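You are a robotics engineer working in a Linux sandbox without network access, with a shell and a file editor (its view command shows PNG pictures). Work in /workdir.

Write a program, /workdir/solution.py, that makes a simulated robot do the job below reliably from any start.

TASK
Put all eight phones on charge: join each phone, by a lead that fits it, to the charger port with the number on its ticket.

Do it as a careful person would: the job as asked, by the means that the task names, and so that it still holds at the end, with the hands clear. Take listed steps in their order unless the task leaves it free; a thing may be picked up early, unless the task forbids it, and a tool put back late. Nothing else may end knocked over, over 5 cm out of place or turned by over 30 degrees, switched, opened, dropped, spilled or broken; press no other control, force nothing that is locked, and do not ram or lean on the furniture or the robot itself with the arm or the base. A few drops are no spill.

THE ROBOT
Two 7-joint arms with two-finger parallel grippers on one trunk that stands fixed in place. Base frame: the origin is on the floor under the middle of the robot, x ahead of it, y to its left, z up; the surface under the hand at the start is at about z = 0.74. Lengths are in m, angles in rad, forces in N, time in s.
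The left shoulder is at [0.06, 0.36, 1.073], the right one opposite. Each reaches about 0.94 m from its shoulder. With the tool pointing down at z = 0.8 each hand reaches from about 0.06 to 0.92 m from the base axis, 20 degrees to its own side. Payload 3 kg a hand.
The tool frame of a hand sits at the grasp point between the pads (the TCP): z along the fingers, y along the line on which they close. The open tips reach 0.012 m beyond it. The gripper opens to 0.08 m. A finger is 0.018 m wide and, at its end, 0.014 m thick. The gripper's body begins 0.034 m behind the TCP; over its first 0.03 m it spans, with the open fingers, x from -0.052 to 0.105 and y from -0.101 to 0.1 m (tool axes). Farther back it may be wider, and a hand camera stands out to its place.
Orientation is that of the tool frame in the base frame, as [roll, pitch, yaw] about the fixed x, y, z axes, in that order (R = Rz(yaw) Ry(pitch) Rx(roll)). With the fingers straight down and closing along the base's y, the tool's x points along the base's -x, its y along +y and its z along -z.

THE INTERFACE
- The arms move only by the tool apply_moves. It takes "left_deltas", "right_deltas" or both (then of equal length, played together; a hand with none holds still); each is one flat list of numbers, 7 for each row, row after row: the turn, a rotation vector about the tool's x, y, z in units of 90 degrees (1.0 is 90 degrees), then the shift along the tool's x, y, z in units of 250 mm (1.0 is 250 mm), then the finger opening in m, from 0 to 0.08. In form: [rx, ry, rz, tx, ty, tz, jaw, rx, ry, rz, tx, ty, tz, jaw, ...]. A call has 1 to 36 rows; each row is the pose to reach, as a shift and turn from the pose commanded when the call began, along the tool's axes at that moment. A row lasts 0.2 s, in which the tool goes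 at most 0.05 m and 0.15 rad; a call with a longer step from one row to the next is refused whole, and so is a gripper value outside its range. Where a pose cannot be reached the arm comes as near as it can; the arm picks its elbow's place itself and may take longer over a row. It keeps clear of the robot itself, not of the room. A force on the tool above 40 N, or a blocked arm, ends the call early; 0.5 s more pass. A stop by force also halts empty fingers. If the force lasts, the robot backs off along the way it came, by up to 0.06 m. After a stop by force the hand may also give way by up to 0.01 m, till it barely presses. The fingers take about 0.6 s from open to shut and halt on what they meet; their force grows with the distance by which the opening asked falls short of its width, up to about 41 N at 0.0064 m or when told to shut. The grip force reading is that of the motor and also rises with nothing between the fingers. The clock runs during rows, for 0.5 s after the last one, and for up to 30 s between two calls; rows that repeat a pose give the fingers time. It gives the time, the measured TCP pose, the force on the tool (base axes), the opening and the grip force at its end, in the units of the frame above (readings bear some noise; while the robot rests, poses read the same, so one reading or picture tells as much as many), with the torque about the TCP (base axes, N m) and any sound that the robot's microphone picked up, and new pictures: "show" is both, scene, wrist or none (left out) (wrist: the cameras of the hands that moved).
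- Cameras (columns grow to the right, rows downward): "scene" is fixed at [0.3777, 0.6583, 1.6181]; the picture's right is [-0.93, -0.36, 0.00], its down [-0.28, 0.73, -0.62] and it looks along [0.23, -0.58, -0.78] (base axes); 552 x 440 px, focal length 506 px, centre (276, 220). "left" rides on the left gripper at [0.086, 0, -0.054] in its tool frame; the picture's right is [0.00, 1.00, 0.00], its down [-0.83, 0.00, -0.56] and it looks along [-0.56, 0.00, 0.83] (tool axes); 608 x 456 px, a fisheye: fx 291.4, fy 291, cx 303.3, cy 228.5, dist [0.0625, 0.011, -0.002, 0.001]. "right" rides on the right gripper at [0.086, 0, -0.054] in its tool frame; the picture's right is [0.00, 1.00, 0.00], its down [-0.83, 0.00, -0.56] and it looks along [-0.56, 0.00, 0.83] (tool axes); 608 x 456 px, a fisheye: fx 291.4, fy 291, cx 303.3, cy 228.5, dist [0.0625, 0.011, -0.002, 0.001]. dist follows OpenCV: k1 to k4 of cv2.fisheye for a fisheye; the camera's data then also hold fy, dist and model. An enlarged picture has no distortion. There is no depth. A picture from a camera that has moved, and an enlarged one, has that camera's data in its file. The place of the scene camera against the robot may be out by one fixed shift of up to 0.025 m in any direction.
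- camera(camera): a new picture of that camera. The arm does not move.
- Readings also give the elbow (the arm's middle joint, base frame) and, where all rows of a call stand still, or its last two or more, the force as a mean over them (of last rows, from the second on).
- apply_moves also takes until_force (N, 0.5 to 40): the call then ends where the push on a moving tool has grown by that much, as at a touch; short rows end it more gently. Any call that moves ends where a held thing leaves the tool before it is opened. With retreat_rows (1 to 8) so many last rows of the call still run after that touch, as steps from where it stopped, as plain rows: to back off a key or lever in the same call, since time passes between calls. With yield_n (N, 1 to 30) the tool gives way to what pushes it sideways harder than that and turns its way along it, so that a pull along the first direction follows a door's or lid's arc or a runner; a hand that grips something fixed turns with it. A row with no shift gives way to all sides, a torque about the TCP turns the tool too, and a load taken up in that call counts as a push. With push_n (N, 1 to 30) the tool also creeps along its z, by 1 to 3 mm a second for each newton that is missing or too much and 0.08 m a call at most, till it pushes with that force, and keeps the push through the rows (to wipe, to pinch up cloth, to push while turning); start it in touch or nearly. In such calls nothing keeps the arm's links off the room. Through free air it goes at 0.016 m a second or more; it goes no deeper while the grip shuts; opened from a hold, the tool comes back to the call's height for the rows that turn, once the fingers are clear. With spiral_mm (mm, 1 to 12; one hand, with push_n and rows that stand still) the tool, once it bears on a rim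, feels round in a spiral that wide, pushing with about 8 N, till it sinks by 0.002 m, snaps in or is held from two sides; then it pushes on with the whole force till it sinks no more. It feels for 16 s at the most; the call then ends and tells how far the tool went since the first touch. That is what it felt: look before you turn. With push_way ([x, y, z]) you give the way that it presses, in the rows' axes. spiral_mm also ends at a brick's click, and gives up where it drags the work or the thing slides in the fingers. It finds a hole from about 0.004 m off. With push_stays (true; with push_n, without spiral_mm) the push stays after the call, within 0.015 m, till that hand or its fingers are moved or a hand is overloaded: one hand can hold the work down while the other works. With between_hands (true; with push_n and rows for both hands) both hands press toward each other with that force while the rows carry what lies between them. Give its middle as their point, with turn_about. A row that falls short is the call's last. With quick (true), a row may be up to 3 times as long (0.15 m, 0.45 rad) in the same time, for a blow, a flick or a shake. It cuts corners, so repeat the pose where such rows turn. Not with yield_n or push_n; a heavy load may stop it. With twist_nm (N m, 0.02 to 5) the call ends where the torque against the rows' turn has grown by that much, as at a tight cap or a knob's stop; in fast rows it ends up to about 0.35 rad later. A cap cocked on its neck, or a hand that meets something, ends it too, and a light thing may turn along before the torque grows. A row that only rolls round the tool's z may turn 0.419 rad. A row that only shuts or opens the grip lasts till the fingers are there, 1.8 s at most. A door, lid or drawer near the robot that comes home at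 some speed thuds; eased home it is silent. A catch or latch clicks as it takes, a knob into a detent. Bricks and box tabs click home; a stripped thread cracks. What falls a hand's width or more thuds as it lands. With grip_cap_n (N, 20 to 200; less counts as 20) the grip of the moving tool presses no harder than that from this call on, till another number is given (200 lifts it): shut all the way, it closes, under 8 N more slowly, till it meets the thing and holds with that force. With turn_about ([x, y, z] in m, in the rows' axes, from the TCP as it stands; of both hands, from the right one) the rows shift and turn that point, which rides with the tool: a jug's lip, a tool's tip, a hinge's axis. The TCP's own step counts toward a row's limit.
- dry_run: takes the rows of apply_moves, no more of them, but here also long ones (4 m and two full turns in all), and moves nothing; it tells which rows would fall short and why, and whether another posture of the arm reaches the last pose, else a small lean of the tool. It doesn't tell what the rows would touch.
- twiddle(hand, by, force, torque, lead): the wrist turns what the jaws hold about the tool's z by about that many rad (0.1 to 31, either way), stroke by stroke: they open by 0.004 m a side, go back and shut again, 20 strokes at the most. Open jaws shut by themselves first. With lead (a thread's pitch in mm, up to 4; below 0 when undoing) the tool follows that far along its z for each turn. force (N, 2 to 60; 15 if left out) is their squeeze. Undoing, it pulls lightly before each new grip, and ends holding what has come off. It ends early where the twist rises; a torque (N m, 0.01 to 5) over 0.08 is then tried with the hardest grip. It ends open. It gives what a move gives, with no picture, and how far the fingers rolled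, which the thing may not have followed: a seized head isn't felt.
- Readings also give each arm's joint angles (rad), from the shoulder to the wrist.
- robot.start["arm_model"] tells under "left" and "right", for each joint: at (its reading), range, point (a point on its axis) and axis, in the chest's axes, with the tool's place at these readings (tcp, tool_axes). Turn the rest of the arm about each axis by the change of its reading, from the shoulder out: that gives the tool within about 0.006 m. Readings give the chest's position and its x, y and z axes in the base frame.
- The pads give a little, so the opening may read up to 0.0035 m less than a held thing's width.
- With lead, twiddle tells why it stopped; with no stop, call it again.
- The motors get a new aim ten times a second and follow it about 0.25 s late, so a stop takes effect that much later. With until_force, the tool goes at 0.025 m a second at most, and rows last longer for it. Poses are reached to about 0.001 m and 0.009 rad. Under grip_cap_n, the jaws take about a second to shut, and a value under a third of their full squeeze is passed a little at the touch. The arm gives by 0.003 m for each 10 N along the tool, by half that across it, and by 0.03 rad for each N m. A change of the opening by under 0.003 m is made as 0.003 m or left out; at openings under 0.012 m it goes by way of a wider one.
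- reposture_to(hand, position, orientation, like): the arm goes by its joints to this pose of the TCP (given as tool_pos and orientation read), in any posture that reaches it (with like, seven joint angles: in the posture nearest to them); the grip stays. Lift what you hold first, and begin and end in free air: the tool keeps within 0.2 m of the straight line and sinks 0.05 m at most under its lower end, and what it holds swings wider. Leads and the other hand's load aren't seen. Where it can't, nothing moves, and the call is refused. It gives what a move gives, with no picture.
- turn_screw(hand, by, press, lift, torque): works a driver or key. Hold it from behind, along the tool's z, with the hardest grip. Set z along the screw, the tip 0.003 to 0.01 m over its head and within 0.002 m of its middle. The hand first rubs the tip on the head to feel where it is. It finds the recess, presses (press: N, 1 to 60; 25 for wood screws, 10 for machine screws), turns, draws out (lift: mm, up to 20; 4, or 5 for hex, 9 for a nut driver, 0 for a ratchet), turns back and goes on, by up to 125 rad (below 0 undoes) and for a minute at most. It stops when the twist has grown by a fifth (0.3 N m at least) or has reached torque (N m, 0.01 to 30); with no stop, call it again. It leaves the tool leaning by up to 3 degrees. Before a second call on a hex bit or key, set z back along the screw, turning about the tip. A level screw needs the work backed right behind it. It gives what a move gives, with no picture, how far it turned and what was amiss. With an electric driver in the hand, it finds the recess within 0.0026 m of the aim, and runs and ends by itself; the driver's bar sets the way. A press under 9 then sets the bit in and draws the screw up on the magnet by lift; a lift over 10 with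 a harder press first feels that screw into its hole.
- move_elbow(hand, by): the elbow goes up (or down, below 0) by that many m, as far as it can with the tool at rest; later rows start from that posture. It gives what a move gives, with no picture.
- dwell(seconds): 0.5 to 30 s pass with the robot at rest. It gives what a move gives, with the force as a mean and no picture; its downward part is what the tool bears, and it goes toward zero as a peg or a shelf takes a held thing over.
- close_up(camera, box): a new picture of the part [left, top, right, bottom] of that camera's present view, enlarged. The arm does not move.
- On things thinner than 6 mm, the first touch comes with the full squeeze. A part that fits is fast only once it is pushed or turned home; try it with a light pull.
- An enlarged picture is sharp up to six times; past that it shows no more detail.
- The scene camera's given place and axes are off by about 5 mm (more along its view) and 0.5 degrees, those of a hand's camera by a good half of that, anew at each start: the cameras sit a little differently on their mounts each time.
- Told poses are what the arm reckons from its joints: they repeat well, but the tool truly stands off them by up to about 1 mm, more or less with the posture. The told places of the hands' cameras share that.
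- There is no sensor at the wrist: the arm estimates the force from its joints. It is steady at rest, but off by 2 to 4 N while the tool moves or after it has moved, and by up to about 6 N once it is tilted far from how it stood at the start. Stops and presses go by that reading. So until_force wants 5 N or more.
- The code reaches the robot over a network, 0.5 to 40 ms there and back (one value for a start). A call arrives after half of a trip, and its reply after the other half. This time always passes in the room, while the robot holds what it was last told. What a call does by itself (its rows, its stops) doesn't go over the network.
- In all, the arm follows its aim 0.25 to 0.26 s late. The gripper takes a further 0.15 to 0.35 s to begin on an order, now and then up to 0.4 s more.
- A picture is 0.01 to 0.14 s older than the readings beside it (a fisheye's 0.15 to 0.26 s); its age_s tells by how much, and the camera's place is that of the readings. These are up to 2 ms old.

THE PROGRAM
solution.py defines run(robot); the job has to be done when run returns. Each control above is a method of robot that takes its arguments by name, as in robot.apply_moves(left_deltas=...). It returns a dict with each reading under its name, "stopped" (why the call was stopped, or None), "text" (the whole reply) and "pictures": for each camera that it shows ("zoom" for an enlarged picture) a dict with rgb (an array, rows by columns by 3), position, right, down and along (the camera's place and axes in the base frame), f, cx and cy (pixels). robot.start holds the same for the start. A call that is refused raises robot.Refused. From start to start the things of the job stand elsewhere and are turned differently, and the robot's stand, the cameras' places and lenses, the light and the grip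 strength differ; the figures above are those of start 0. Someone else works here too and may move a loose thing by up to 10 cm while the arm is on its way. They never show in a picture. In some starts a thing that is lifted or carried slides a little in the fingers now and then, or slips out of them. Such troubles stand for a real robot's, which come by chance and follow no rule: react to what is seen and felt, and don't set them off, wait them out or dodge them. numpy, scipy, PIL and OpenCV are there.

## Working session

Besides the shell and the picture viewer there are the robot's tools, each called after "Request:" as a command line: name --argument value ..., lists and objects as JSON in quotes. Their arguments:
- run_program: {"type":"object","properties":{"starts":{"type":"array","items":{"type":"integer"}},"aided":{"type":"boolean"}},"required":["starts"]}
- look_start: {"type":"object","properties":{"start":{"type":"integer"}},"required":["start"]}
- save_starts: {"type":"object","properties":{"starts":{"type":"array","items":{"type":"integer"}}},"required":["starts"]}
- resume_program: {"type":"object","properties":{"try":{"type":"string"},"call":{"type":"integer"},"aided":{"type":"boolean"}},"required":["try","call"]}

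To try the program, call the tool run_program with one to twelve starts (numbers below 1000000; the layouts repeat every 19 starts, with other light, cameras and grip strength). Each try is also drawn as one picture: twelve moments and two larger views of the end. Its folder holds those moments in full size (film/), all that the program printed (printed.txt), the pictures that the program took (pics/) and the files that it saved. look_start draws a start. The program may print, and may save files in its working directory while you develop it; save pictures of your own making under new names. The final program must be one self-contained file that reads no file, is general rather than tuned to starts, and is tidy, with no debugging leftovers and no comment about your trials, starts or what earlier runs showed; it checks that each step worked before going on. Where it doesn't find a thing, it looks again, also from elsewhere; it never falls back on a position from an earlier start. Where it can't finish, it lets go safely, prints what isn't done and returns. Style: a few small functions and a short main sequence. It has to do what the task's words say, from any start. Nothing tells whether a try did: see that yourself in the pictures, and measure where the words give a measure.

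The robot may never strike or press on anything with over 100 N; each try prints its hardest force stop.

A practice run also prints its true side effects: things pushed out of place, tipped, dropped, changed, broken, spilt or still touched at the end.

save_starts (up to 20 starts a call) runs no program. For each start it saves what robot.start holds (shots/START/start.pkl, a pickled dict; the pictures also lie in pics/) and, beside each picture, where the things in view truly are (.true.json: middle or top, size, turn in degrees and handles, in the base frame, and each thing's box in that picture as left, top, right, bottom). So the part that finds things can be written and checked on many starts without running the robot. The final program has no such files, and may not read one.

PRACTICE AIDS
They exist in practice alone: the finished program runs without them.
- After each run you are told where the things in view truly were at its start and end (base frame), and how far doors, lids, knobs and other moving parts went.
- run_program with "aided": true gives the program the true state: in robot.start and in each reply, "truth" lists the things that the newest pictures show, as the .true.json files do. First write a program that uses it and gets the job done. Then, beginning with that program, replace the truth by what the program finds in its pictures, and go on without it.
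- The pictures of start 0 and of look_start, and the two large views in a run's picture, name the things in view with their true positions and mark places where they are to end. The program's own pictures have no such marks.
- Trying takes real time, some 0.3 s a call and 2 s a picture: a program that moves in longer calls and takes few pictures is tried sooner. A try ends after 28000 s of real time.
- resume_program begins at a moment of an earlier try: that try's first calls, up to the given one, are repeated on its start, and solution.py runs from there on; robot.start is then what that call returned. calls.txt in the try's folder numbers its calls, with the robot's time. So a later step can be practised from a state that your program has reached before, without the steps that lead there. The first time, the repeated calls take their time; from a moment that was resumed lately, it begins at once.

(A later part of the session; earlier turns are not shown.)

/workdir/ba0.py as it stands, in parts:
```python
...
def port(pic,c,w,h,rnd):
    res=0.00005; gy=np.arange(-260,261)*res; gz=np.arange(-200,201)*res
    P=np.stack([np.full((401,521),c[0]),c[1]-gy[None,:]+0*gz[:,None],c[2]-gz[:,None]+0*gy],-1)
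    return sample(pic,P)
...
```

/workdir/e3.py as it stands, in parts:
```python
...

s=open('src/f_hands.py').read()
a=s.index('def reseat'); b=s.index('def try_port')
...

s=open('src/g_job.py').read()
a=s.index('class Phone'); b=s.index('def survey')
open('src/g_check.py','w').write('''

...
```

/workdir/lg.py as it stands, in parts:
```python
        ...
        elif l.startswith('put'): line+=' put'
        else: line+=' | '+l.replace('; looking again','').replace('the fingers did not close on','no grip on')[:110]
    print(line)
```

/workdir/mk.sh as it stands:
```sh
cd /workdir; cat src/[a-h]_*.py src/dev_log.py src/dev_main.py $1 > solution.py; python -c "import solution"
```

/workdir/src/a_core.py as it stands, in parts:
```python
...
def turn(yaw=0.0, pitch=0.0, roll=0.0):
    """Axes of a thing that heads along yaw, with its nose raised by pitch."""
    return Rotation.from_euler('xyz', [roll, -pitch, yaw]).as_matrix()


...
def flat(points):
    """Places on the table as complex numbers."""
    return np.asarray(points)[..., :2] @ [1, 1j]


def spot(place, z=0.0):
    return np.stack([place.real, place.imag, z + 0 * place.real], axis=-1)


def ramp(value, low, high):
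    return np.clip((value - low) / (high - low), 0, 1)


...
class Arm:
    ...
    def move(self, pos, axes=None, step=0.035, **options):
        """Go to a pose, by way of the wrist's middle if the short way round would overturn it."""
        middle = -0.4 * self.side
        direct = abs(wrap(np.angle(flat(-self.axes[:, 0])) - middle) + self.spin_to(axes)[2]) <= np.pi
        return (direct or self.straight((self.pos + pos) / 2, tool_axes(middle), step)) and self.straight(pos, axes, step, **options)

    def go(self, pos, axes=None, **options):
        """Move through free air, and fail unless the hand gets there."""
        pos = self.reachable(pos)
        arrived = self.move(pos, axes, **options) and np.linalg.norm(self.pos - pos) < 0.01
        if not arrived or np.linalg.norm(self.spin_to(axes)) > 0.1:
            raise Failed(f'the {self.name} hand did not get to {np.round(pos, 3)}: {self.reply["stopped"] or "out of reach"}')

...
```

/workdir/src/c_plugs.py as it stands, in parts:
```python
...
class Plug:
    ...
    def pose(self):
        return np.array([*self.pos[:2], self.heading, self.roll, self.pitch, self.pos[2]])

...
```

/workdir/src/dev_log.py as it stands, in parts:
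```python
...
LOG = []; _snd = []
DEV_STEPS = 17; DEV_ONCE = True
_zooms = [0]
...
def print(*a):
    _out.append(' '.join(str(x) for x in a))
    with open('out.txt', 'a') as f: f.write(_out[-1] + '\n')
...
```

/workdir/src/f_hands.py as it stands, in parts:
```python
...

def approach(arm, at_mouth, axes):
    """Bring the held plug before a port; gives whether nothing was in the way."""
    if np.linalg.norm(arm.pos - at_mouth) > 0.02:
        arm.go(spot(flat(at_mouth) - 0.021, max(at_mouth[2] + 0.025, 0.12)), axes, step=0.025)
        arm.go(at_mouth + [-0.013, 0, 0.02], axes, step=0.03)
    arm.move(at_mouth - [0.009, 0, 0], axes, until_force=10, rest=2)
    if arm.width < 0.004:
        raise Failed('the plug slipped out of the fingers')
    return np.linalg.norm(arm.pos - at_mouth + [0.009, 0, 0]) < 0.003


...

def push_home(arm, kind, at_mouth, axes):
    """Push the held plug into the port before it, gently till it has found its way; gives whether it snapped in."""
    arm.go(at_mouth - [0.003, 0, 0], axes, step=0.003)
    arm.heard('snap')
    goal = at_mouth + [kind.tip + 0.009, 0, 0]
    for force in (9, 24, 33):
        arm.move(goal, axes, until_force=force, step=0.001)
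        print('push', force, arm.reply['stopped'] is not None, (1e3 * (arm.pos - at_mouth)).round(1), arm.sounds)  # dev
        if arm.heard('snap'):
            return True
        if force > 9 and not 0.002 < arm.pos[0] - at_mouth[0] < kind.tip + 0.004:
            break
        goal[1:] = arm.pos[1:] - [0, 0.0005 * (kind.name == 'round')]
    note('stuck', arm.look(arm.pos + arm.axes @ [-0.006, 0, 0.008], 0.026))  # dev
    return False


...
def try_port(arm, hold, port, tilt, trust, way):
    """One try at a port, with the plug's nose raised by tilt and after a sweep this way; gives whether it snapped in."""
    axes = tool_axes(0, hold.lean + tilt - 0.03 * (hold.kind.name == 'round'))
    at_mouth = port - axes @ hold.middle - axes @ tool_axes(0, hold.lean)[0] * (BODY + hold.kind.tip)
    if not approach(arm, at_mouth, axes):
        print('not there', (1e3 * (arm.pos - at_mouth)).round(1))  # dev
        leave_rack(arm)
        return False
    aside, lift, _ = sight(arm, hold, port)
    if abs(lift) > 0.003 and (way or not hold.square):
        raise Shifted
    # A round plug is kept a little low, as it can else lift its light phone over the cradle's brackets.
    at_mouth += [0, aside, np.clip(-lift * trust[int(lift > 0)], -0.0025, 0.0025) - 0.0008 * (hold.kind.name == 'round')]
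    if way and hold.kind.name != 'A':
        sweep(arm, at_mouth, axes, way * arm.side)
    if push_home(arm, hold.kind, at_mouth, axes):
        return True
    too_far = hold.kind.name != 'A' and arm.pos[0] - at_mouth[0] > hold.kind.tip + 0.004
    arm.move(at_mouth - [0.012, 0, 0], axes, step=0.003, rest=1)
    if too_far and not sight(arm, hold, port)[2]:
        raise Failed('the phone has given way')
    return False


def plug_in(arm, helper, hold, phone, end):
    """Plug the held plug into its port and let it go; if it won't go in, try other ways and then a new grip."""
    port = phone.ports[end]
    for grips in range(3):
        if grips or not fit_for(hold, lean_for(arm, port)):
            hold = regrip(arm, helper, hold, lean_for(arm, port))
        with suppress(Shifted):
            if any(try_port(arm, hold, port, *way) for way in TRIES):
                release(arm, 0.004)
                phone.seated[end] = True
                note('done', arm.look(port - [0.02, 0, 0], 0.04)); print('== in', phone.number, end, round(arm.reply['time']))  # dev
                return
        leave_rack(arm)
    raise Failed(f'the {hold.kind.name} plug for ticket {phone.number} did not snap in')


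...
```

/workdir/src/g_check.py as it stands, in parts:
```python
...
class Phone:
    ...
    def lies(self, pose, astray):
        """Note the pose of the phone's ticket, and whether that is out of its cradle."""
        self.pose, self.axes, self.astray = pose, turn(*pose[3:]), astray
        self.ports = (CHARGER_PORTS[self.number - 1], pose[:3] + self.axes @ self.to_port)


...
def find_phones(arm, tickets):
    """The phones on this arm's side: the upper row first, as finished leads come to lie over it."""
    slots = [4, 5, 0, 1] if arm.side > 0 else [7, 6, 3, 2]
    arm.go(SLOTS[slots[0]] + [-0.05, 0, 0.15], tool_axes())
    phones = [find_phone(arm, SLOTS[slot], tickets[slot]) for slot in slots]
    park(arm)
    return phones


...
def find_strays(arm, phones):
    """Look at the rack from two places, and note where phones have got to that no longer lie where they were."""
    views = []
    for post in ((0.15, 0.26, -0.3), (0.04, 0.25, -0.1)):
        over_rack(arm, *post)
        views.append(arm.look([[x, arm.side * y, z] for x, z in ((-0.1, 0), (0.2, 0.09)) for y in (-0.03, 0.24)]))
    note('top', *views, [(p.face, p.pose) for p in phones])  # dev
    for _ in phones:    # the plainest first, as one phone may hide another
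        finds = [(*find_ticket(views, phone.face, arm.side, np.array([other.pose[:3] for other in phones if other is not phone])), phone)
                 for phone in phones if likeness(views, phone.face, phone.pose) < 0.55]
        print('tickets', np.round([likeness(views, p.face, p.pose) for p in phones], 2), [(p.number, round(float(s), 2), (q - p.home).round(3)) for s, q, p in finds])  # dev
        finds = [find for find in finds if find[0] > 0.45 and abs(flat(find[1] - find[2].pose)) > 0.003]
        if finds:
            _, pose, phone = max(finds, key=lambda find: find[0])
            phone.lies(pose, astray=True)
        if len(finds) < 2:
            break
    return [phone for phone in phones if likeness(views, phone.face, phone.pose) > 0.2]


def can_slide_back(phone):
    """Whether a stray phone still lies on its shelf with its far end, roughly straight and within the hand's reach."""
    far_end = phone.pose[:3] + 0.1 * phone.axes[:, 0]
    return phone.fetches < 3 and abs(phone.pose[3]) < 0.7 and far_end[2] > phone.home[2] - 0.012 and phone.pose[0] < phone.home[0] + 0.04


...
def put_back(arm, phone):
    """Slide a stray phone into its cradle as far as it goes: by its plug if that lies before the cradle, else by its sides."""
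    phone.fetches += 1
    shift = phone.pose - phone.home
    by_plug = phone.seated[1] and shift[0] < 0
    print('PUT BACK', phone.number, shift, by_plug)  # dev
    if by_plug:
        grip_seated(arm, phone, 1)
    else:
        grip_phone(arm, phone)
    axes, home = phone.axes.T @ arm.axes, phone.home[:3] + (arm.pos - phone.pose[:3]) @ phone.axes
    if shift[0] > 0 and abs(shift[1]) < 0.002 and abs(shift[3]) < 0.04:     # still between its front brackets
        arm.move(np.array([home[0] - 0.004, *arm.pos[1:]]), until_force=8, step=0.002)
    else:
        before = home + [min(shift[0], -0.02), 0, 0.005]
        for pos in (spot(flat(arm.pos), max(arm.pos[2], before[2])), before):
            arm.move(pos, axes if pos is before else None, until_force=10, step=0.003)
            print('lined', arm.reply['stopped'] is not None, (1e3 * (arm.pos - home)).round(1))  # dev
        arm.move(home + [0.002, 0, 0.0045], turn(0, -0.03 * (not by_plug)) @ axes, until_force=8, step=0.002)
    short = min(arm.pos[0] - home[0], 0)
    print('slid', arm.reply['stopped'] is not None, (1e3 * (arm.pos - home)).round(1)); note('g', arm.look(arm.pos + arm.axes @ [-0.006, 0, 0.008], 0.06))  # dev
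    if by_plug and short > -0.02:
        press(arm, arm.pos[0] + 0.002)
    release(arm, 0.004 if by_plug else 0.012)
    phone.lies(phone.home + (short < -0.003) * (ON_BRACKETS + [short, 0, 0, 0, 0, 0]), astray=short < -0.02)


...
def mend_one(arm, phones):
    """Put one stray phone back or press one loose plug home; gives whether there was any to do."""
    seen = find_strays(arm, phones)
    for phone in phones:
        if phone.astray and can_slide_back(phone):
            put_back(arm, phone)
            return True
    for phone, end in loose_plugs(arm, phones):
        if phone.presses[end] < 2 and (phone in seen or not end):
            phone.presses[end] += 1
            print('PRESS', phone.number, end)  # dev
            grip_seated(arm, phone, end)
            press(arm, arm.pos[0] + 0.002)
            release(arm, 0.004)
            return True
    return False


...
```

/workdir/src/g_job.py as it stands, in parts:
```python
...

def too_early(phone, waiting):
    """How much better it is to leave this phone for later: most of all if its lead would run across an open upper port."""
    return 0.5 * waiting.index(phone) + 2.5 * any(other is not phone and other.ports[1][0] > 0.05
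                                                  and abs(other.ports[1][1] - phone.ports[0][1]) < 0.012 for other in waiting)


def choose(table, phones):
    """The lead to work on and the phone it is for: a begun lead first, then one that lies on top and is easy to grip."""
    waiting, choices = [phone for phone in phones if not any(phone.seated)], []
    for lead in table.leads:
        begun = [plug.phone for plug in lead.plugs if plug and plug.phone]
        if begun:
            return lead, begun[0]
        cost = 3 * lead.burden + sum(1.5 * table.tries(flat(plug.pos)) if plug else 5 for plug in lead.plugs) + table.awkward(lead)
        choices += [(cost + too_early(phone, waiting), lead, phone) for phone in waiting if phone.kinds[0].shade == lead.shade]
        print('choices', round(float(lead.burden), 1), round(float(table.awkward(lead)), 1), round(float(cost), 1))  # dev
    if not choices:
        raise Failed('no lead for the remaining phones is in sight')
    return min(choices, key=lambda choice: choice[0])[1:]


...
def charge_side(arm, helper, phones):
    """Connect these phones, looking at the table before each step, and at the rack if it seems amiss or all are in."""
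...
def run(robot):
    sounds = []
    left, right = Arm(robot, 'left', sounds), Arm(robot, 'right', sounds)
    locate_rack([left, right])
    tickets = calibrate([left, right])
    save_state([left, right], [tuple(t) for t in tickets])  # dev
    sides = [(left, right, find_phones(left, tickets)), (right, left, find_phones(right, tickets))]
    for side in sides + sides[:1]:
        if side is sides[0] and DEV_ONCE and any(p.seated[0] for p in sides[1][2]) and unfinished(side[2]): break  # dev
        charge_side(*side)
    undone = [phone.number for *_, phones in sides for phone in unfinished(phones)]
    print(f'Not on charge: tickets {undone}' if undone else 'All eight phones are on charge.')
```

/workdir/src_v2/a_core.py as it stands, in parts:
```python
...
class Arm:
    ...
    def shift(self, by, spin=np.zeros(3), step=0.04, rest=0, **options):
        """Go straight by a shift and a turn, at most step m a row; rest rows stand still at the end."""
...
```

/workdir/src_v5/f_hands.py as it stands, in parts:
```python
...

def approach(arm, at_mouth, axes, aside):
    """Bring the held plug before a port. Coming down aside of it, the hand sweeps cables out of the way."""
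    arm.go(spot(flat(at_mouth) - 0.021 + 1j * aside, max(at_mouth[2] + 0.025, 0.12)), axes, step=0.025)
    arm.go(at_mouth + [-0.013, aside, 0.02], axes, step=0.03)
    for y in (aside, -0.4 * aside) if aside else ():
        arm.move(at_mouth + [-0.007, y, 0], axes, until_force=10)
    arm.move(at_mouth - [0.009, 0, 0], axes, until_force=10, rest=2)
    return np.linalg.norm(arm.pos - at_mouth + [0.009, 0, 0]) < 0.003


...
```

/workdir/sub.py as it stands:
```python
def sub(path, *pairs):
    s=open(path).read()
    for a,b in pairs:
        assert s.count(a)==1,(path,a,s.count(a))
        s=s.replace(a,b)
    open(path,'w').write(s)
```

View /workdir/view/t.png

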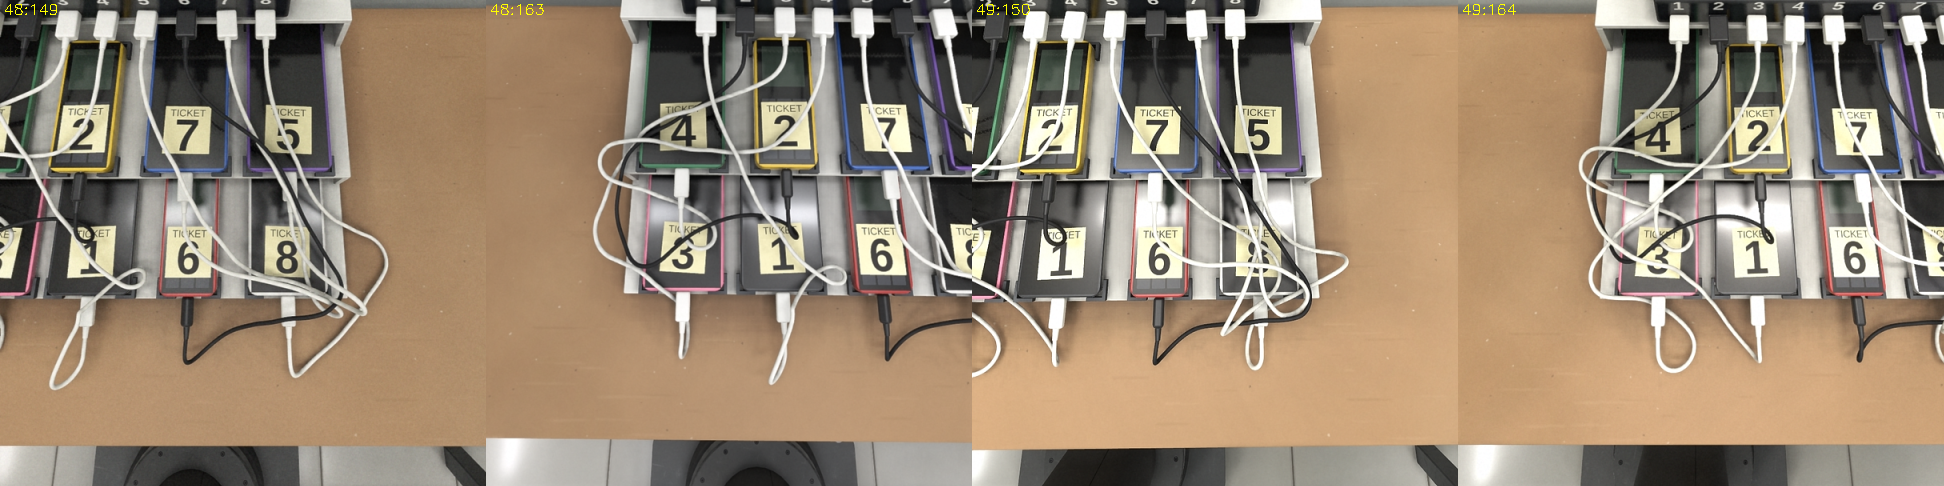

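```bash
cd /workdir; for s in 45 46 47 50; do echo "#### $s"; grep -nE "^(tickets|PUT BACK|PRESS|lined|slid|at phone|press|seats|the .*looking again|fetch back|Not on|All eight)|^at plug 0|!!" runs/068_start$s/out.txt | sed -e 's/array//g; s/np.float64//g; s/  */ /g; s/; looking again//' | awk '!/^[0-9]+:tickets .*\] \[\]$/' | cut -c1-210 | head -42; done
```

```text
#### 45
79:seats 4A:0.89 4p:0.79/0.75/-1.0 2A:0.81 2p:0.45/0.82/-0.5 3A:0.90
103:tickets [-0.02 0.7 0.05 0.79] [(4, 0.92, ([-0.105, -0.012, -0.024, 0.451, 0.37 , -0.003])), (3, 0.69, ([-0.005, -0.012, 0.025, 0.559, 0.377, -0.072]))]
104:tickets [0.92 0.7 0.05 0.79] [(3, 0.53, ([ 0.109, -0.089, 0.043, 0.073, 0.072, -0.003]))]
105:PUT BACK 4 [-0.1049 -0.0125 -0.0243 0.4512 0.3699 -0.0027] True
107:at plug 0.011
108:lined False [-96.2 -35.5 4.1]
109:lined False [-104.8 -0.9 5.6]
110:slid True [-10.1 -0.5 3.7]
111:press 9 True -1.7
112:press 24 True -0.8
113:tickets [0.63 0.78 0.54 0.84] [(3, 0.75, ([-0. , 0.001, -0.002, 0.004, -0. , 0.026]))]
114:PUT BACK 3 [-0.0001 0.0011 -0.0015 0.0043 -0.0001 0.026 ] True
116:at plug 0.011
117:lined False [-0.2 1.2 4.4]
118:lined False [-20.5 -0.5 5.1]
119:slid True [-12.9 0.6 4.5]
120:press 9 True -1.9
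121:press 24 True -1.6
123:seats 4A:0.87 4p:0.25/0.45/-0.5 2A:0.83 2p:0.50/0.84/0.0 3A:0.90 3p:0.82/0.82/-0.5 1A:0.90
134:seats 4A:0.87 4p:0.24/0.49/-0.5 2A:0.76 2p:0.48/0.87/0.0 3A:0.90 3p:0.68/0.68/-0.5 1A:0.90 1p:0.82/0.88/-0.5
259:seats 5A:0.85 5p:0.52/0.55/0.5 7A:0.85 7p:0.74/0.61/0.0 8A:0.91 8p:0.70/0.74/-1.0 6A:0.70 6p:0.65/0.87/-1.5
261:seats 4A:0.85 4p:0.22/0.52/-1.0 2A:0.83 2p:0.48/0.82/0.0 3A:0.90 3p:0.68/0.69/-0.5 1A:0.90 1p:0.84/0.89/-0.5
262:All eight phones are on charge.
#### 46
101:seats 4A:0.81 4p:0.78/0.73/-0.5 2A:0.63 2p:0.46/0.76/0.0 3A:0.89
126:the other hand did not get hold of the plug
129:tickets [0.8 0.77 0.3 0.79] [(3, 0.87, ([-0.004, -0.002, 0.001, -0.109, 0. , -0.057]))]
130:PUT BACK 3 [-0.0039 -0.0023 0.0011 -0.1094 0.0001 -0.0571] False
131:at phone [-1.5 0.2 4.3]
132:at phone 0.0802
133:the fingers did not get hold of phone 3
135:PUT BACK 3 [-0.0039 -0.0023 0.0011 -0.1094 0.0001 -0.0571] False
136:at phone [-0.8 0.1 4.2]
137:at phone 0.0802
138:the fingers did not get hold of phone 3
140:PUT BACK 3 [-0.0039 -0.0023 0.0011 -0.1094 0.0001 -0.0571] False
141:at phone [-0.5 0.9 3.7]
142:at phone 0.0714
143:lined False [-3.6 -1.2 3.1]
144:lined False [-20. 0.1 6. ]
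145:slid True [-16.7 0.4 5.7]
146:tickets [0.82 0.84 0.45 0.84] [(3, 0.94, ([-0.013, -0.001, 0.003, -0.02 , -0.024, -0.008]))]
147:seats 4A:0.86 4p:0.77/0.75/-0.5 2A:0.63 2p:0.51/0.76/0.0 3A:0.90
169:tickets [-0.02 0.79 0.23 0.8 ] [(4, 0.98, ([-0.075, 0.022, -0.035, 1.665, -0.311, 0.087])), (3, 0.77, ([ 0.026, 0.022, 0.015, 1.769, -0.312, 0.129]))]
170:tickets [0.98 0.79 0.23 0.8 ] [(3, 0.56, ([-0.011, -0.004, 0.001, -0.107, -0.228, -0.06 ]))]
171:seats 4A:0.86 2A:0.68 2p:0.39/0.65/1.0 3A:0.88
185:seats 4A:0.86 2A:0.61 2p:0.39/0.61/0.5 3A:0.88 1A:0.91
188:fetch back [True, False]
191:at plug 0.0152
192: !! 815.9 left [0.1826 0.1117 0.1442] None ['heard: pop']
198:tickets [0.92 0.73 0.53 0.71] [(3, 0.58, ([ 0.025, 0.023, 0.005, -2.893, 0.454, 0.067]))]
199:seats 4A:0.85 2A:0.54 2p:0.43/0.62/2.5 3A:0.87 1A:0.89
200:PRESS 2 1
202:at plug 0.0087
203:press 9 True 2.7
204:press 24 False 4.7
205:tickets [0.88 0.29 0.56 0.82] [(2, 0.93, ([ 0.006, -0. , 0.001, -0.009, 0.015, 0.04 ]))]
206:PUT BACK 2 [ 0.0059 -0. 0.0006 -0.0089 0.0153 0.0395] False
207:at phone [0.4 0.4 0.6]
208:at phone 0.0517
209:slid True [-1.1 -0.2 0. ]
211:seats 4A:0.77 2A:0.66 2p:0.37/0.58/0.5 3A:0.86 1A:0.89
221:tickets [0.84 0.9 0.47 0.82] [(3, 0.57, ([ 0.109, -0.09 , 0.043, 0.068, 0.085, -0.01 ]))]
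222:seats 4A:0.76 2A:0.65 2p:0.35/0.58/0.5 3A:0.84 1A:0.91 1p:0.87/0.88/-0.5
265:the C plug for ticket 5 did not snap in
363:the other hand did not get hold of the plug
#### 47
89:seats 4A:0.89 4p:0.62/0.62/-0.5 2A:0.74 2p:0.52/0.75/0.0 3A:0.88 3p:0.85/0.85/-0.5
109:tickets [ 0.02 0.82 -0.11 0.81] [(4, 0.93, ([-0.06 , -0.025, 0.004, 0.085, -0.039, -0.028])), (3, 0.7, ([ 0.04 , -0.025, 0.053, 0.19 , -0.035, -0.003]))]
110:tickets [ 0.93 0.82 -0.11 0.81] [(3, 0.62, ([-0.003, 0.005, 0.001, -0.011, -0.063, -0.022]))]
111:PUT BACK 4 [-0.0601 -0.0254 0.0035 0.0854 -0.0391 -0.0275] True
113:at plug 0.011
114:lined False [-59.7 -30. 5.7]
115:lined True [-60.2 -5.4 4.2]
116:slid True [-51.2 -7. 5.1]
117:tickets [-0.05 0.84 0.4 0.84] [(4, 0.88, ([-0.052, -0.012, 0.003, -0.121, -0.024, -0.087])), (3, 0.71, ([ 0.048, -0.011, 0.052, -0.017, -0.021, -0.081]))]
118:tickets [0.88 0.84 0.4 0.84] [(3, 0.58, ([ 0.109, -0.091, 0.042, 0.06 , 0.085, -0.018]))]
119:PUT BACK 4 [-0.052 -0.0115 0.0027 -0.1215 -0.0238 -0.0872] True
121:at plug 0.0108
122:lined False [-51.3 -4.3 4.8]
123:lined True [-52.3 -5.7 5.7]
124:slid True [-45.6 -6.6 4.8]
125:tickets [-0.1 0.84 0.58 0.84] [(4, 0.82, ([-0.046, -0.013, 0.003, -0.113, -0.04 , -0.061]))]
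126:PUT BACK 4 [-0.0458 -0.0125 0.003 -0.1129 -0.0404 -0.0615] True
128:at plug 0.0108
129:lined False [-45.2 -6.1 5.3]
130:lined True [-46. -6.9 4.6]
131:slid True [-38.8 -7.9 4.8]
132:tickets [-0.07 0.84 0.58 0.83] [(4, 0.8, ([-0.039, -0.013, 0.003, -0.105, -0.022, -0.035]))]
133:seats 4A:0.86 2A:0.74 2p:0.54/0.72/0.0 3A:0.81 1A:0.89
144:seats 4A:0.85 2A:0.78 2p:0.53/0.77/0.0 3A:0.76 1A:0.88 1p:0.86/0.89/-0.5
240:seats 5A:0.88 5p:0.70/0.56/-0.5 7A:0.86 7p:0.84/0.66/-0.5 8A:0.89 8p:0.74/0.74/-0.5
270:seats 5A:0.87 5p:0.70/0.57/-0.5 7A:0.81 7p:0.82/0.70/0.0 8A:0.88 8p:0.76/0.77/-1.0 6A:0.78 6p:0.46/0.69/-1.0
272:seats 4A:0.76 2A:0.75 2p:0.55/0.75/0.0 3A:0.78 1A:0.89 1p:0.86/0.88/-0.5
273:All eight phones are on charge.
#### 50
57: !! 237.1 left [0.0918 0.373 0.0164] stopped in row 1 (left hand): the force on the tool passed its limit at 54 N (the readings are from after the stop); the commanded pose is now the measured one []
88: !! 354.5 left [-0.0184 0.1322 0.1807] None ['heard: thud']
90:tickets [0.79 0.78 0.19 0.87] [(3, 0.83, ([-0.01 , -0.004, 0.003, 0.134, -0.055, 0.007]))]
91:PUT BACK 3 [-0.0104 -0.0038 0.0028 0.1339 -0.0554 0.007 ] True
93:at plug 0.0108
94:lined False [ -9.7 -11.2 5.9]
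95:lined False [-19.9 -0.1 4.8]
96:slid True [-13.2 -0.3 4.4]
97:press 9 True -1.8
98:press 24 True -0.1
100:seats 4A:0.87 4p:0.70/0.83/-0.5 2A:0.70 2p:0.61/0.74/0.0 3A:0.82 3p:0.82/0.79/0.0
133:tickets [ 0.04 0.83 -0.12 0.62] [(4, 0.97, ([-0.103, -0.038, -0.021, 0.349, 0.355, -0.129])), (3, 0.75, ([-0.002, -0.038, 0.029, 0.457, 0.352, -0.173]))]
134:tickets [ 0.97 0.83 -0.12 0.62] [(3, 0.5, ([-0.006, -0.142, 0.014, 0.318, 0.588, -0.218]))]
135:PUT BACK 4 [-0.1025 -0.0383 -0.0208 0.3487 0.3549 -0.1291] True
140:the fingers found no room beside a plug
141:tickets [0.52 0.82 0.5 0.55] [(4, 0.97, ([-0.105, -0.04 , -0.021, 0.327, 0.354, -0.119])), (3, 0.56, ([-0.008, -0.041, 0.022, -2.742, 0.384, 0.032])), (1, 0.6, ([ 0. , -0.001, -0.002, 0.029, 0.101, -0.538])
142:tickets [0.97 0.82 0.5 0.55] [(3, 0.48, ([ 0. , -0.143, 0.011, 0.116, 0.13 , -0.139])), (1, 0.6, ([ 0. , -0.001, -0.002, 0.029, 0.101, -0.538]))]
143:PUT BACK 4 [-0.1053 -0.0401 -0.0207 0.3274 0.3541 -0.1189] True
145:at plug 0.0108
146:lined True [-99.7 -56.6 -19. ]
147:lined False [-105.8 -0.3 5. ]
148:slid True [-7.5 0.3 6.3]
149:press 9 True 4.0
150:press 24 False 8.5
151:tickets [-0.06 0.8 0.47 0.61] [(4, 0.96, ([-0.1 , -0.039, -0.02 , 0.272, 0.383, -0.106])), (3, 0.75, ([ 0. , -0.039, 0.029, 0.383, 0.378, -0.159]))]
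152:tickets [0.96 0.8 0.47 0.61] [(3, 0.58, ([-0.002, -0.04 , 0.015, 0.338, 0.303, -0.056]))]
153:PUT BACK 4 [-0.0999 -0.0389 -0.0205 0.2724 0.3835 -0.1062] True
158:the fingers found no room beside a plug
159:tickets [0.64 0.79 0.47 0.52] [(3, 0.54, ([-0.004, -0.041, 0.022, -2.801, -0.015, 0.082])), (1, 0.57, ([ 0.001, -0.001, -0. , 0.002, 0.009, 0.216]))]
160:PUT BACK 3 [-0.0019 -0.0396 0.0152 0.338 0.3029 -0.0561] True
165:the fingers found no room beside a plug
166:tickets [0.29 0.75 0.28 0.39] [(4, 0.94, ([-0.102, -0.043, -0.021, 0.285, 0.373, -0.111])), (3, 0.47, ([-0.006, -0.138, 0.027, 0.14 , 0.095, 0.062])), (1, 0.46, ([-0.004, -0.054, 0.016, -0.007, -0.032, -0.0
167:tickets [0.94 0.75 0.28 0.39] [(3, 0.47, ([-0.006, -0.138, 0.027, 0.14 , 0.095, 0.062])), (1, 0.46, ([-0.004, -0.054, 0.016, -0.007, -0.032, -0.036]))]
168:tickets [0.94 0.75 0.47 0.39] [(3, 0.47, ([-0.006, -0.138, 0.027, 0.14 , 0.095, 0.062])), (1, 0.48, ([ 0.001, -0.002, 0.002, -0.006, 0.005, 0.332]))]
169:PUT BACK 3 [-0.0058 -0.1384 0.0266 0.1397 0.095 0.0622] True
171:at plug 0.0
172:the C plug for ticket 3 has come out
173:tickets [0.95 0.81 0.45 0.43] [(3, 0.58, ([-0.004, -0.043, 0.016, 0.348, 0.295, -0.057])), (1, 0.49, ([-0.001, -0.058, 0.004, 0.009, 0.031, -0.159]))]
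174:tickets [0.95 0.81 0.58 0.43] [(1, 0.49, ([ 0. , -0.002, 0.002, 0.007, 0.027, 0.315]))]
175:seats 4A:0.80 2A:0.76 2p:0.58/0.74/0.5 3A:0.90 1A:0.90 1p:0.82/0.86/0.0
178:fetch back [True, False]
183:the fingers found no room beside a plug
```

```bash
cd /workdir; cp -r src src_v8; cat > ed1.py <<'E'
from sub import sub
sub('src/f_hands.py',
('''def approach(arm, at_mouth, axes):
    """Bring the held plug before a port; gives whether nothing was in the way."""
    if np.linalg.norm(arm.pos - at_mouth) > 0.02:
        arm.go(spot(flat(at_mouth) - 0.021, max(at_mouth[2] + 0.025, 0.12)), axes, step=0.025)
        arm.go(at_mouth + [-0.013, 0, 0.02], axes, step=0.03)
''','''def approach(arm, at_mouth, axes, aside):
    """Bring the held plug before a port, from so far aside as to push away a cable; gives whether nothing was in the way."""
    if np.linalg.norm(arm.pos - at_mouth) > 0.02:
        arm.go(spot(flat(at_mouth) - 0.021, max(at_mouth[2] + 0.025, 0.12)), axes, step=0.025)
        arm.go(at_mouth + [-0.009 if aside else -0.013, aside, 0.02], axes, step=0.03)
        for y in (aside, -aside / 2) if aside else ():
            arm.move(at_mouth + [-0.0055, y, 0.001], axes, until_force=10)
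            if arm.reply['stopped']: print('side stop', (1e3 * (arm.pos - at_mouth)).round(1))  # dev
'''),
('''def push_home(arm, kind, at_mouth, axes):
    """Push the held plug into the port before it, gently till it has found its way; gives whether it snapped in."""''',
'''def push_home(arm, kind, at_mouth, axes, swept):
    """Push the held plug into the port before it, gently till it has found its way; gives whether it snapped in."""'''),
('''        if force > 9 and not 0.002 < arm.pos[0] - at_mouth[0] < kind.tip + 0.004:
            break
''','''        least = 0.002 if force > 9 else -0.004 if swept else -0.001
        if not least < arm.pos[0] - at_mouth[0] < kind.tip + 0.004:
            break
'''),
('''    if not approach(arm, at_mouth, axes):''','''    if not approach(arm, at_mouth, axes, -0.014 * arm.side * (hold.kind.name != 'A')):'''),
('''    if push_home(arm, hold.kind, at_mouth, axes):''','''    if push_home(arm, hold.kind, at_mouth, axes, bool(way)):'''),
('''    for grips in range(3):''','''    for grips in range(2):'''))
sub('src/g_check.py',
('''    """The phones on this arm's side: the upper row first, as finished leads come to lie over it."""
    slots = [4, 5, 0, 1] if arm.side > 0 else [7, 6, 3, 2]''','''    """The phones on this arm's side, in the order in which their leads get least in each other's way."""
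    slots = [5, 0, 1, 4] if arm.side > 0 else [7, 6, 3, 2]'''),
('''find[0] > 0.45 and''','''find[0] > 0.7 and'''),
('''            phone.lies(pose, astray=True)''','''            phone.lies(pose, astray=abs(flat(pose - phone.home)) > 0.003)'''),
('''    if shift[0] > 0 and abs(shift[1]) < 0.002 and abs(shift[3]) < 0.04:     # still between its front brackets
        arm.move(np.array([home[0] - 0.004, *arm.pos[1:]]), until_force=8, step=0.002)
    else:
        before = home + [min(shift[0], -0.02), 0, 0.005]
        for pos in (spot(flat(arm.pos), max(arm.pos[2], before[2])), before):
            arm.move(pos, axes if pos is before else None, until_force=10, step=0.003)
''','''    if shift[0] > -0.013 and abs(shift[1]) < 0.002 and abs(shift[3]) < 0.04:    # still between its brackets
        arm.move(np.array([home[0] - 0.004 * np.sign(shift[0]), *arm.pos[1:]]), until_force=8, step=0.002)
    else:
        lift = 0.005 + 0.01 * ramp(-shift[0], 0.02, 0.07) * (abs(shift[1]) > 0.003)    # to pass sideways over a bracket
        before = home + [min(shift[0], -0.02), 0, lift]
        for pos in (spot(flat(arm.pos), max(arm.pos[2], before[2])), before):
            arm.move(pos, turn(0, (0.005 - lift) / 0.14) @ axes if pos is before else None, until_force=10, step=0.003)
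'''),
('''    for phone in phones:
        if phone.astray and can_slide_back(phone):''','''    for phone in sorted(seen, key=lambda phone: -phone.pose[2]):
        if phone.astray and can_slide_back(phone):'''))
sub('src/g_job.py',
('''def too_early(phone, waiting):
    """How much better it is to leave this phone for later: most of all if its lead would run across an open upper port."""
    return 0.5 * waiting.index(phone) + 2.5 * any(other is not phone and other.ports[1][0] > 0.05
                                                  and abs(other.ports[1][1] - phone.ports[0][1]) < 0.012 for other in waiting)


''',''),
('''        choices += [(cost + too_early(phone, waiting), lead, phone) for phone in waiting if phone.kinds[0].shade == lead.shade]''',
'''        choices += [(cost + 0.5 * rank + 2.5 * (phone is phones[-1]), lead, phone)
                    for rank, phone in enumerate(waiting) if phone.kinds[0].shade == lead.shade]'''),
('''    sides = [(left, right, find_phones(left, tickets)), (right, left, find_phones(right, tickets))]
''','''    if DEV_LEFT: return charge_side(left, right, find_phones(left, tickets))  # dev
    sides = [(left, right, find_phones(left, tickets)), (right, left, find_phones(right, tickets))]
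'''))
sub('src/dev_log.py',('DEV_ONCE = True','DEV_ONCE = True; DEV_LEFT = True'))
E
python ed1.py && sh mk.sh
```

```text
(no output)
```

Request:
run_program --starts '[45,46,47,50,41,51]'

```text
start 45: the program ran to its end; ended at 517 s after 375 calls; force stops 0; side effects: none; picture: runs/082_start45/film.png
truly, at the start (base frame, m): short white lead middle [0.676, 0.291, 0.743]; white usb a plug middle [0.832, 0.325, 0.744], turned -84.0 degrees; white usb c plug middle [0.768, 0.286, 0.743], turned -85.0 degrees; short white lead middle [0.635, -0.35, 0.742]; white usb a plug middle [0.774, -0.273, 0.744], turned -65.0 degrees; white usb c plug middle [0.728, -0.329, 0.743], turned -69.0 degrees; short black lead middle [0.632, 0.405, 0.743]; black usb a plug middle [0.793, 0.414, 0.744], turned -91.0 degrees; black round plug middle [0.723, 0.384, 0.745], turned -93.0 degrees; short white lead middle [0.567, -0.393, 0.743]; white usb a plug middle [0.722, -0.369, 0.744], turned -81.0 degrees; white usb c plug middle [0.663, -0.403, 0.743], turned -86.0 degrees; short white lead middle [0.566, 0.379, 0.743]; white usb a plug middle [0.721, 0.345, 0.744], turned -104.0 degrees; white usb c plug middle [0.65, 0.331, 0.743], turned -106.0 degrees; short black lead middle [0.554, -0.25, 0.742]
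truly, at the end (base frame, m): short white lead middle [0.611, 0.019, 0.797]; white usb a plug middle [0.785, 0.087, 0.876], turned -90.0 degrees; white usb c plug middle [0.562, 0.019, 0.769], turned 90.0 degrees; short white lead middle [0.635, -0.35, 0.742]; white usb a plug middle [0.774, -0.273, 0.744], turned -65.0 degrees; white usb c plug middle [0.728, -0.329, 0.743], turned -69.0 degrees; short black lead middle [0.668, 0.097, 0.811]; black usb a plug middle [0.785, 0.055, 0.876], turned -90.0 degrees; black round plug middle [0.663, 0.019, 0.822], turned -90.0 degrees; short white lead middle [0.567, -0.393, 0.743]; white usb a plug middle [0.722, -0.369, 0.744], turned -81.0 degrees; white usb c plug middle [0.663, -0.403, 0.743], turned -86.0 degrees; short white lead middle [0.616, 0.084, 0.793]; white usb a plug middle [0.785, 0.024, 0.876], turned -92.0 degrees; white usb c plug middle [0.562, 0.107, 0.769], turned -90.0 degrees; short black lead middle [0.554, -0.25, 0.742]

start 46: the program ran to its end; ended at 1145 s after 828 calls; force stops 0; side effects: none; picture: runs/082_start46/film.png
truly, at the start (base frame, m): short white lead middle [0.499, 0.297, 0.742]; white usb a plug middle [0.662, 0.287, 0.744], turned -98.0 degrees; white usb c plug middle [0.583, 0.268, 0.743], turned -96.0 degrees; short white lead middle [0.453, -0.312, 0.742]; white usb a plug middle [0.61, -0.327, 0.744], turned -99.0 degrees; white usb c plug middle [0.542, -0.346, 0.743], turned -101.0 degrees; short black lead middle [0.528, 0.465, 0.739]; black usb a plug middle [0.677, 0.407, 0.744], turned -116.0 degrees; black round plug middle [0.605, 0.407, 0.745], turned -116.0 degrees; short white lead middle [0.501, -0.388, 0.742]; white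 usb a plug middle [0.66, -0.375, 0.744], turned -90.0 degrees; white usb c plug middle [0.593, -0.407, 0.743], turned -90.0 degrees; short white lead middle [0.428, 0.401, 0.742]; white usb a plug middle [0.579, 0.349, 0.744], turned -114.0 degrees; white usb c plug middle [0.505, 0.347, 0.743], turned -114.0 degrees; short black lead middle [0.511, -0.261, 0.742]
truly, at the end (base frame, m): short white lead middle [0.587, 0.128, 0.809]; white usb a plug middle [0.685, -0.009, 0.876], turned -90.0 degrees; white usb c plug middle [0.474, 0.157, 0.77], turned -93.0 degrees; short white lead middle [0.453, -0.312, 0.742]; white usb a plug middle [0.61, -0.327, 0.744], turned -99.0 degrees; white usb c plug middle [0.542, -0.346, 0.743], turned -101.0 degrees; short black lead middle [0.567, 0.099, 0.81]; black usb a plug middle [0.685, 0.056, 0.876], turned -93.0 degrees; black round plug middle [0.563, 0.02, 0.822], turned -90.0 degrees; short white lead middle [0.501, -0.388, 0.742]; white usb a plug middle [0.66, -0.375, 0.744], turned -90.0 degrees; white usb c plug middle [0.593, -0.407, 0.743], turned -90.0 degrees; short white lead middle [0.512, 0.082, 0.792]; white usb a plug middle [0.684, 0.024, 0.875], turned -94.0 degrees; white usb c plug middle [0.462, 0.107, 0.769], turned -89.0 degrees; short black lead middle [0.511, -0.261, 0.742]

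start 47: the program ran to its end; ended at 544 s after 366 calls; force stops 0; side effects: none; picture: runs/082_start47/film.png
truly, at the start (base frame, m): short white lead middle [0.35, 0.272, 0.741]; white usb a plug middle [0.5, 0.219, 0.744], turned -114.0 degrees; white usb c plug middle [0.427, 0.217, 0.743], turned -114.0 degrees; short white lead middle [0.489, -0.351, 0.742]; white usb a plug middle [0.649, -0.353, 0.744], turned -95.0 degrees; white usb c plug middle [0.578, -0.376, 0.743], turned -98.0 degrees; short black lead middle [0.474, 0.436, 0.718]; black usb a plug middle [0.616, 0.375, 0.744], turned -118.0 degrees; black round plug middle [0.543, 0.379, 0.745], turned -121.0 degrees; short white lead middle [0.481, -0.392, 0.743]; white usb a plug middle [0.642, -0.414, 0.744], turned -101.0 degrees; white usb c plug middle [0.562, -0.429, 0.743], turned -102.0 degrees; short white lead middle [0.534, 0.386, 0.742]; white usb a plug middle [0.663, 0.297, 0.744], turned -125.0 degrees; white usb c plug middle [0.59, 0.309, 0.743], turned -125.0 degrees; short black lead middle [0.44, -0.289, 0.742]
truly, at the end (base frame, m): short white lead middle [0.463, 0.026, 0.803]; white usb a plug middle [0.635, 0.037, 0.876], turned -90.0 degrees; white usb c plug middle [0.412, -0.031, 0.77], turned -90.0 degrees; short white lead middle [0.489, -0.351, 0.742]; white usb a plug middle [0.649, -0.353, 0.744], turned -95.0 degrees; white usb c plug middle [0.578, -0.376, 0.743], turned -98.0 degrees; short black lead middle [0.514, 0.047, 0.811]; black usb a plug middle [0.635, 0.005, 0.876], turned -91.0 degrees; black round plug middle [0.513, -0.031, 0.821], turned -90.0 degrees; short white lead middle [0.481, -0.392, 0.743]; white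 usb a plug middle [0.642, -0.414, 0.744], turned -101.0 degrees; white usb c plug middle [0.562, -0.429, 0.743], turned -102.0 degrees; short white lead middle [0.47, 0.04, 0.795]; white usb a plug middle [0.635, -0.026, 0.876], turned -93.0 degrees; white usb c plug middle [0.412, 0.057, 0.769], turned -89.0 degrees; short black lead middle [0.44, -0.289, 0.742]

start 50: the program ran to its end; ended at 600 s after 413 calls; force stops 0; side effects: none; picture: runs/082_start50/film.png
truly, at the start (base frame, m): short white lead middle [0.412, 0.207, 0.742]; white usb a plug middle [0.558, 0.209, 0.744], turned -102.0 degrees; white usb c plug middle [0.516, 0.183, 0.743], turned -96.0 degrees; short white lead middle [0.307, -0.38, 0.742]; white usb a plug middle [0.462, -0.419, 0.744], turned -109.0 degrees; white usb c plug middle [0.389, -0.428, 0.743], turned -109.0 degrees; short black lead middle [0.298, 0.356, 0.739]; black usb a plug middle [0.441, 0.286, 0.744], turned -121.0 degrees; black round plug middle [0.369, 0.292, 0.745], turned -121.0 degrees; short white lead middle [0.289, -0.476, 0.741]; white usb a plug middle [0.448, -0.463, 0.744], turned -90.0 degrees; white usb c plug middle [0.382, -0.495, 0.743], turned -90.0 degrees; short white lead middle [0.299, 0.261, 0.742]; white usb a plug middle [0.46, 0.239, 0.744], turned -103.0 degrees; white usb c plug middle [0.372, 0.193, 0.744], turned -107.0 degrees; short black lead middle [0.46, -0.349, 0.742]
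truly, at the end (base frame, m): short white lead middle [0.41, -0.012, 0.797]; white usb a plug middle [0.585, -0.013, 0.875], turned -91.0 degrees; white usb c plug middle [0.362, -0.08, 0.769], turned -90.0 degrees; short white lead middle [0.307, -0.38, 0.742]; white usb a plug middle [0.462, -0.419, 0.744], turned -109.0 degrees; white usb c plug middle [0.389, -0.428, 0.743], turned -109.0 degrees; short black lead middle [0.425, -0.045, 0.806]; black usb a plug middle [0.585, -0.045, 0.876], turned -89.0 degrees; black round plug middle [0.463, -0.081, 0.822], turned 42.0 degrees; short white lead middle [0.289, -0.476, 0.741]; white usb a plug middle [0.448, -0.463, 0.744], turned -90.0 degrees; white usb c plug middle [0.382, -0.495, 0.743], turned -90.0 degrees; short white lead middle [0.413, -0.018, 0.793]; white usb a plug middle [0.585, -0.077, 0.875], turned -90.0 degrees; white usb c plug middle [0.362, 0.007, 0.769], turned -90.0 degrees; short black lead middle [0.46, -0.349, 0.742]

start 41: the program ran to its end; ended at 503 s after 345 calls; force stops 0; side effects: none; picture: runs/082_start41/film.png
truly, at the start (base frame, m): short white lead middle [0.442, 0.242, 0.742]; white usb a plug middle [0.601, 0.224, 0.744], turned -112.0 degrees; white usb c plug middle [0.527, 0.219, 0.743], turned -112.0 degrees; short white lead middle [0.594, -0.363, 0.746]; white usb a plug middle [0.73, -0.289, 0.744], turned -61.0 degrees; white usb c plug middle [0.688, -0.349, 0.743], turned -61.0 degrees; short black lead middle [0.521, 0.416, 0.739]; black usb a plug middle [0.674, 0.37, 0.744], turned -112.0 degrees; black round plug middle [0.602, 0.364, 0.745], turned -112.0 degrees; short white lead middle [0.444, -0.383, 0.742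]; white usb a plug middle [0.6, -0.415, 0.744], turned -106.0 degrees; white usb c plug middle [0.528, -0.427, 0.743], turned -106.0 degrees; short white lead middle [0.409, 0.31, 0.742]; white usb a plug middle [0.567, 0.287, 0.744], turned -103.0 degrees; white usb c plug middle [0.495, 0.271, 0.743], turned -103.0 degrees; short black lead middle [0.456, -0.276, 0.742]
truly, at the end (base frame, m): short white lead middle [0.52, 0.05, 0.796]; white usb a plug middle [0.685, 0.037, 0.876], turned -91.0 degrees; white usb c plug middle [0.462, -0.031, 0.769], turned -90.0 degrees; short white lead middle [0.594, -0.363, 0.746]; white usb a plug middle [0.73, -0.289, 0.744], turned -61.0 degrees; white usb c plug middle [0.688, -0.349, 0.743], turned -61.0 degrees; short black lead middle [0.55, 0.04, 0.811]; black usb a plug middle [0.685, 0.005, 0.876], turned -90.0 degrees; black round plug middle [0.563, -0.03, 0.822], turned -90.0 degrees; short white lead middle [0.444, -0.383, 0.742]; white usb a plug middle [0.6, -0.415, 0.744], turned -106.0 degrees; white usb c plug middle [0.528, -0.427, 0.743], turned -106.0 degrees; short white lead middle [0.519, 0.035, 0.796]; white usb a plug middle [0.685, -0.026, 0.876], turned -91.0 degrees; white usb c plug middle [0.462, 0.057, 0.77], turned -89.0 degrees; short black lead middle [0.456, -0.276, 0.742]

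start 51: the program ran to its end; ended at 1040 s after 655 calls; force stops 0; side effects: none; picture: runs/082_start51/film.png
truly, at the start (base frame, m): short white lead middle [0.668, 0.354, 0.745]; white usb a plug middle [0.825, 0.338, 0.744], turned -99.0 degrees; white usb c plug middle [0.754, 0.317, 0.743], turned -99.0 degrees; short white lead middle [0.577, -0.3, 0.743]; white usb a plug middle [0.73, -0.32, 0.744], turned -99.0 degrees; white usb c plug middle [0.672, -0.326, 0.743], turned -101.0 degrees; short black lead middle [0.541, 0.35, 0.742]; black usb a plug middle [0.699, 0.367, 0.744], turned -89.0 degrees; black round plug middle [0.635, 0.334, 0.745], turned -89.0 degrees; short white lead middle [0.606, -0.359, 0.742]; white usb a plug middle [0.765, -0.354, 0.744], turned -93.0 degrees; white usb c plug middle [0.698, -0.383, 0.743], turned -93.0 degrees; short white lead middle [0.606, 0.343, 0.745]; white usb a plug middle [0.763, 0.364, 0.744], turned -91.0 degrees; white usb c plug middle [0.696, 0.333, 0.743], turned -91.0 degrees; short black lead middle [0.602, -0.259, 0.743]
truly, at the end (base frame, m): short white lead middle [0.69, 0.254, 0.745]; white usb a plug middle [0.66, 0.353, 0.751], turned -58.0 degrees; white usb c plug middle [0.761, 0.339, 0.743], turned 157.0 degrees; short white lead middle [0.577, -0.3, 0.743]; white usb a plug middle [0.73, -0.32, 0.744], turned -99.0 degrees; white usb c plug middle [0.672, -0.326, 0.743], turned -101.0 degrees; short black lead middle [0.541, 0.348, 0.742]; black usb a plug middle [0.699, 0.368, 0.744], turned -88.0 degrees; black round plug middle [0.637, 0.336, 0.745], turned -85.0 degrees; short white lead middle [0.606, -0.359, 0.742]; white usb a plug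 middle [0.765, -0.354, 0.744], turned -93.0 degrees; white usb c plug middle [0.698, -0.383, 0.743], turned -93.0 degrees; short white lead middle [0.532, 0.222, 0.745]; white usb a plug middle [0.527, 0.294, 0.745], turned -19.0 degrees; white usb c plug middle [0.625, 0.171, 0.743], turned -110.0 degrees; short black lead middle [0.602, -0.259, 0.743]
```

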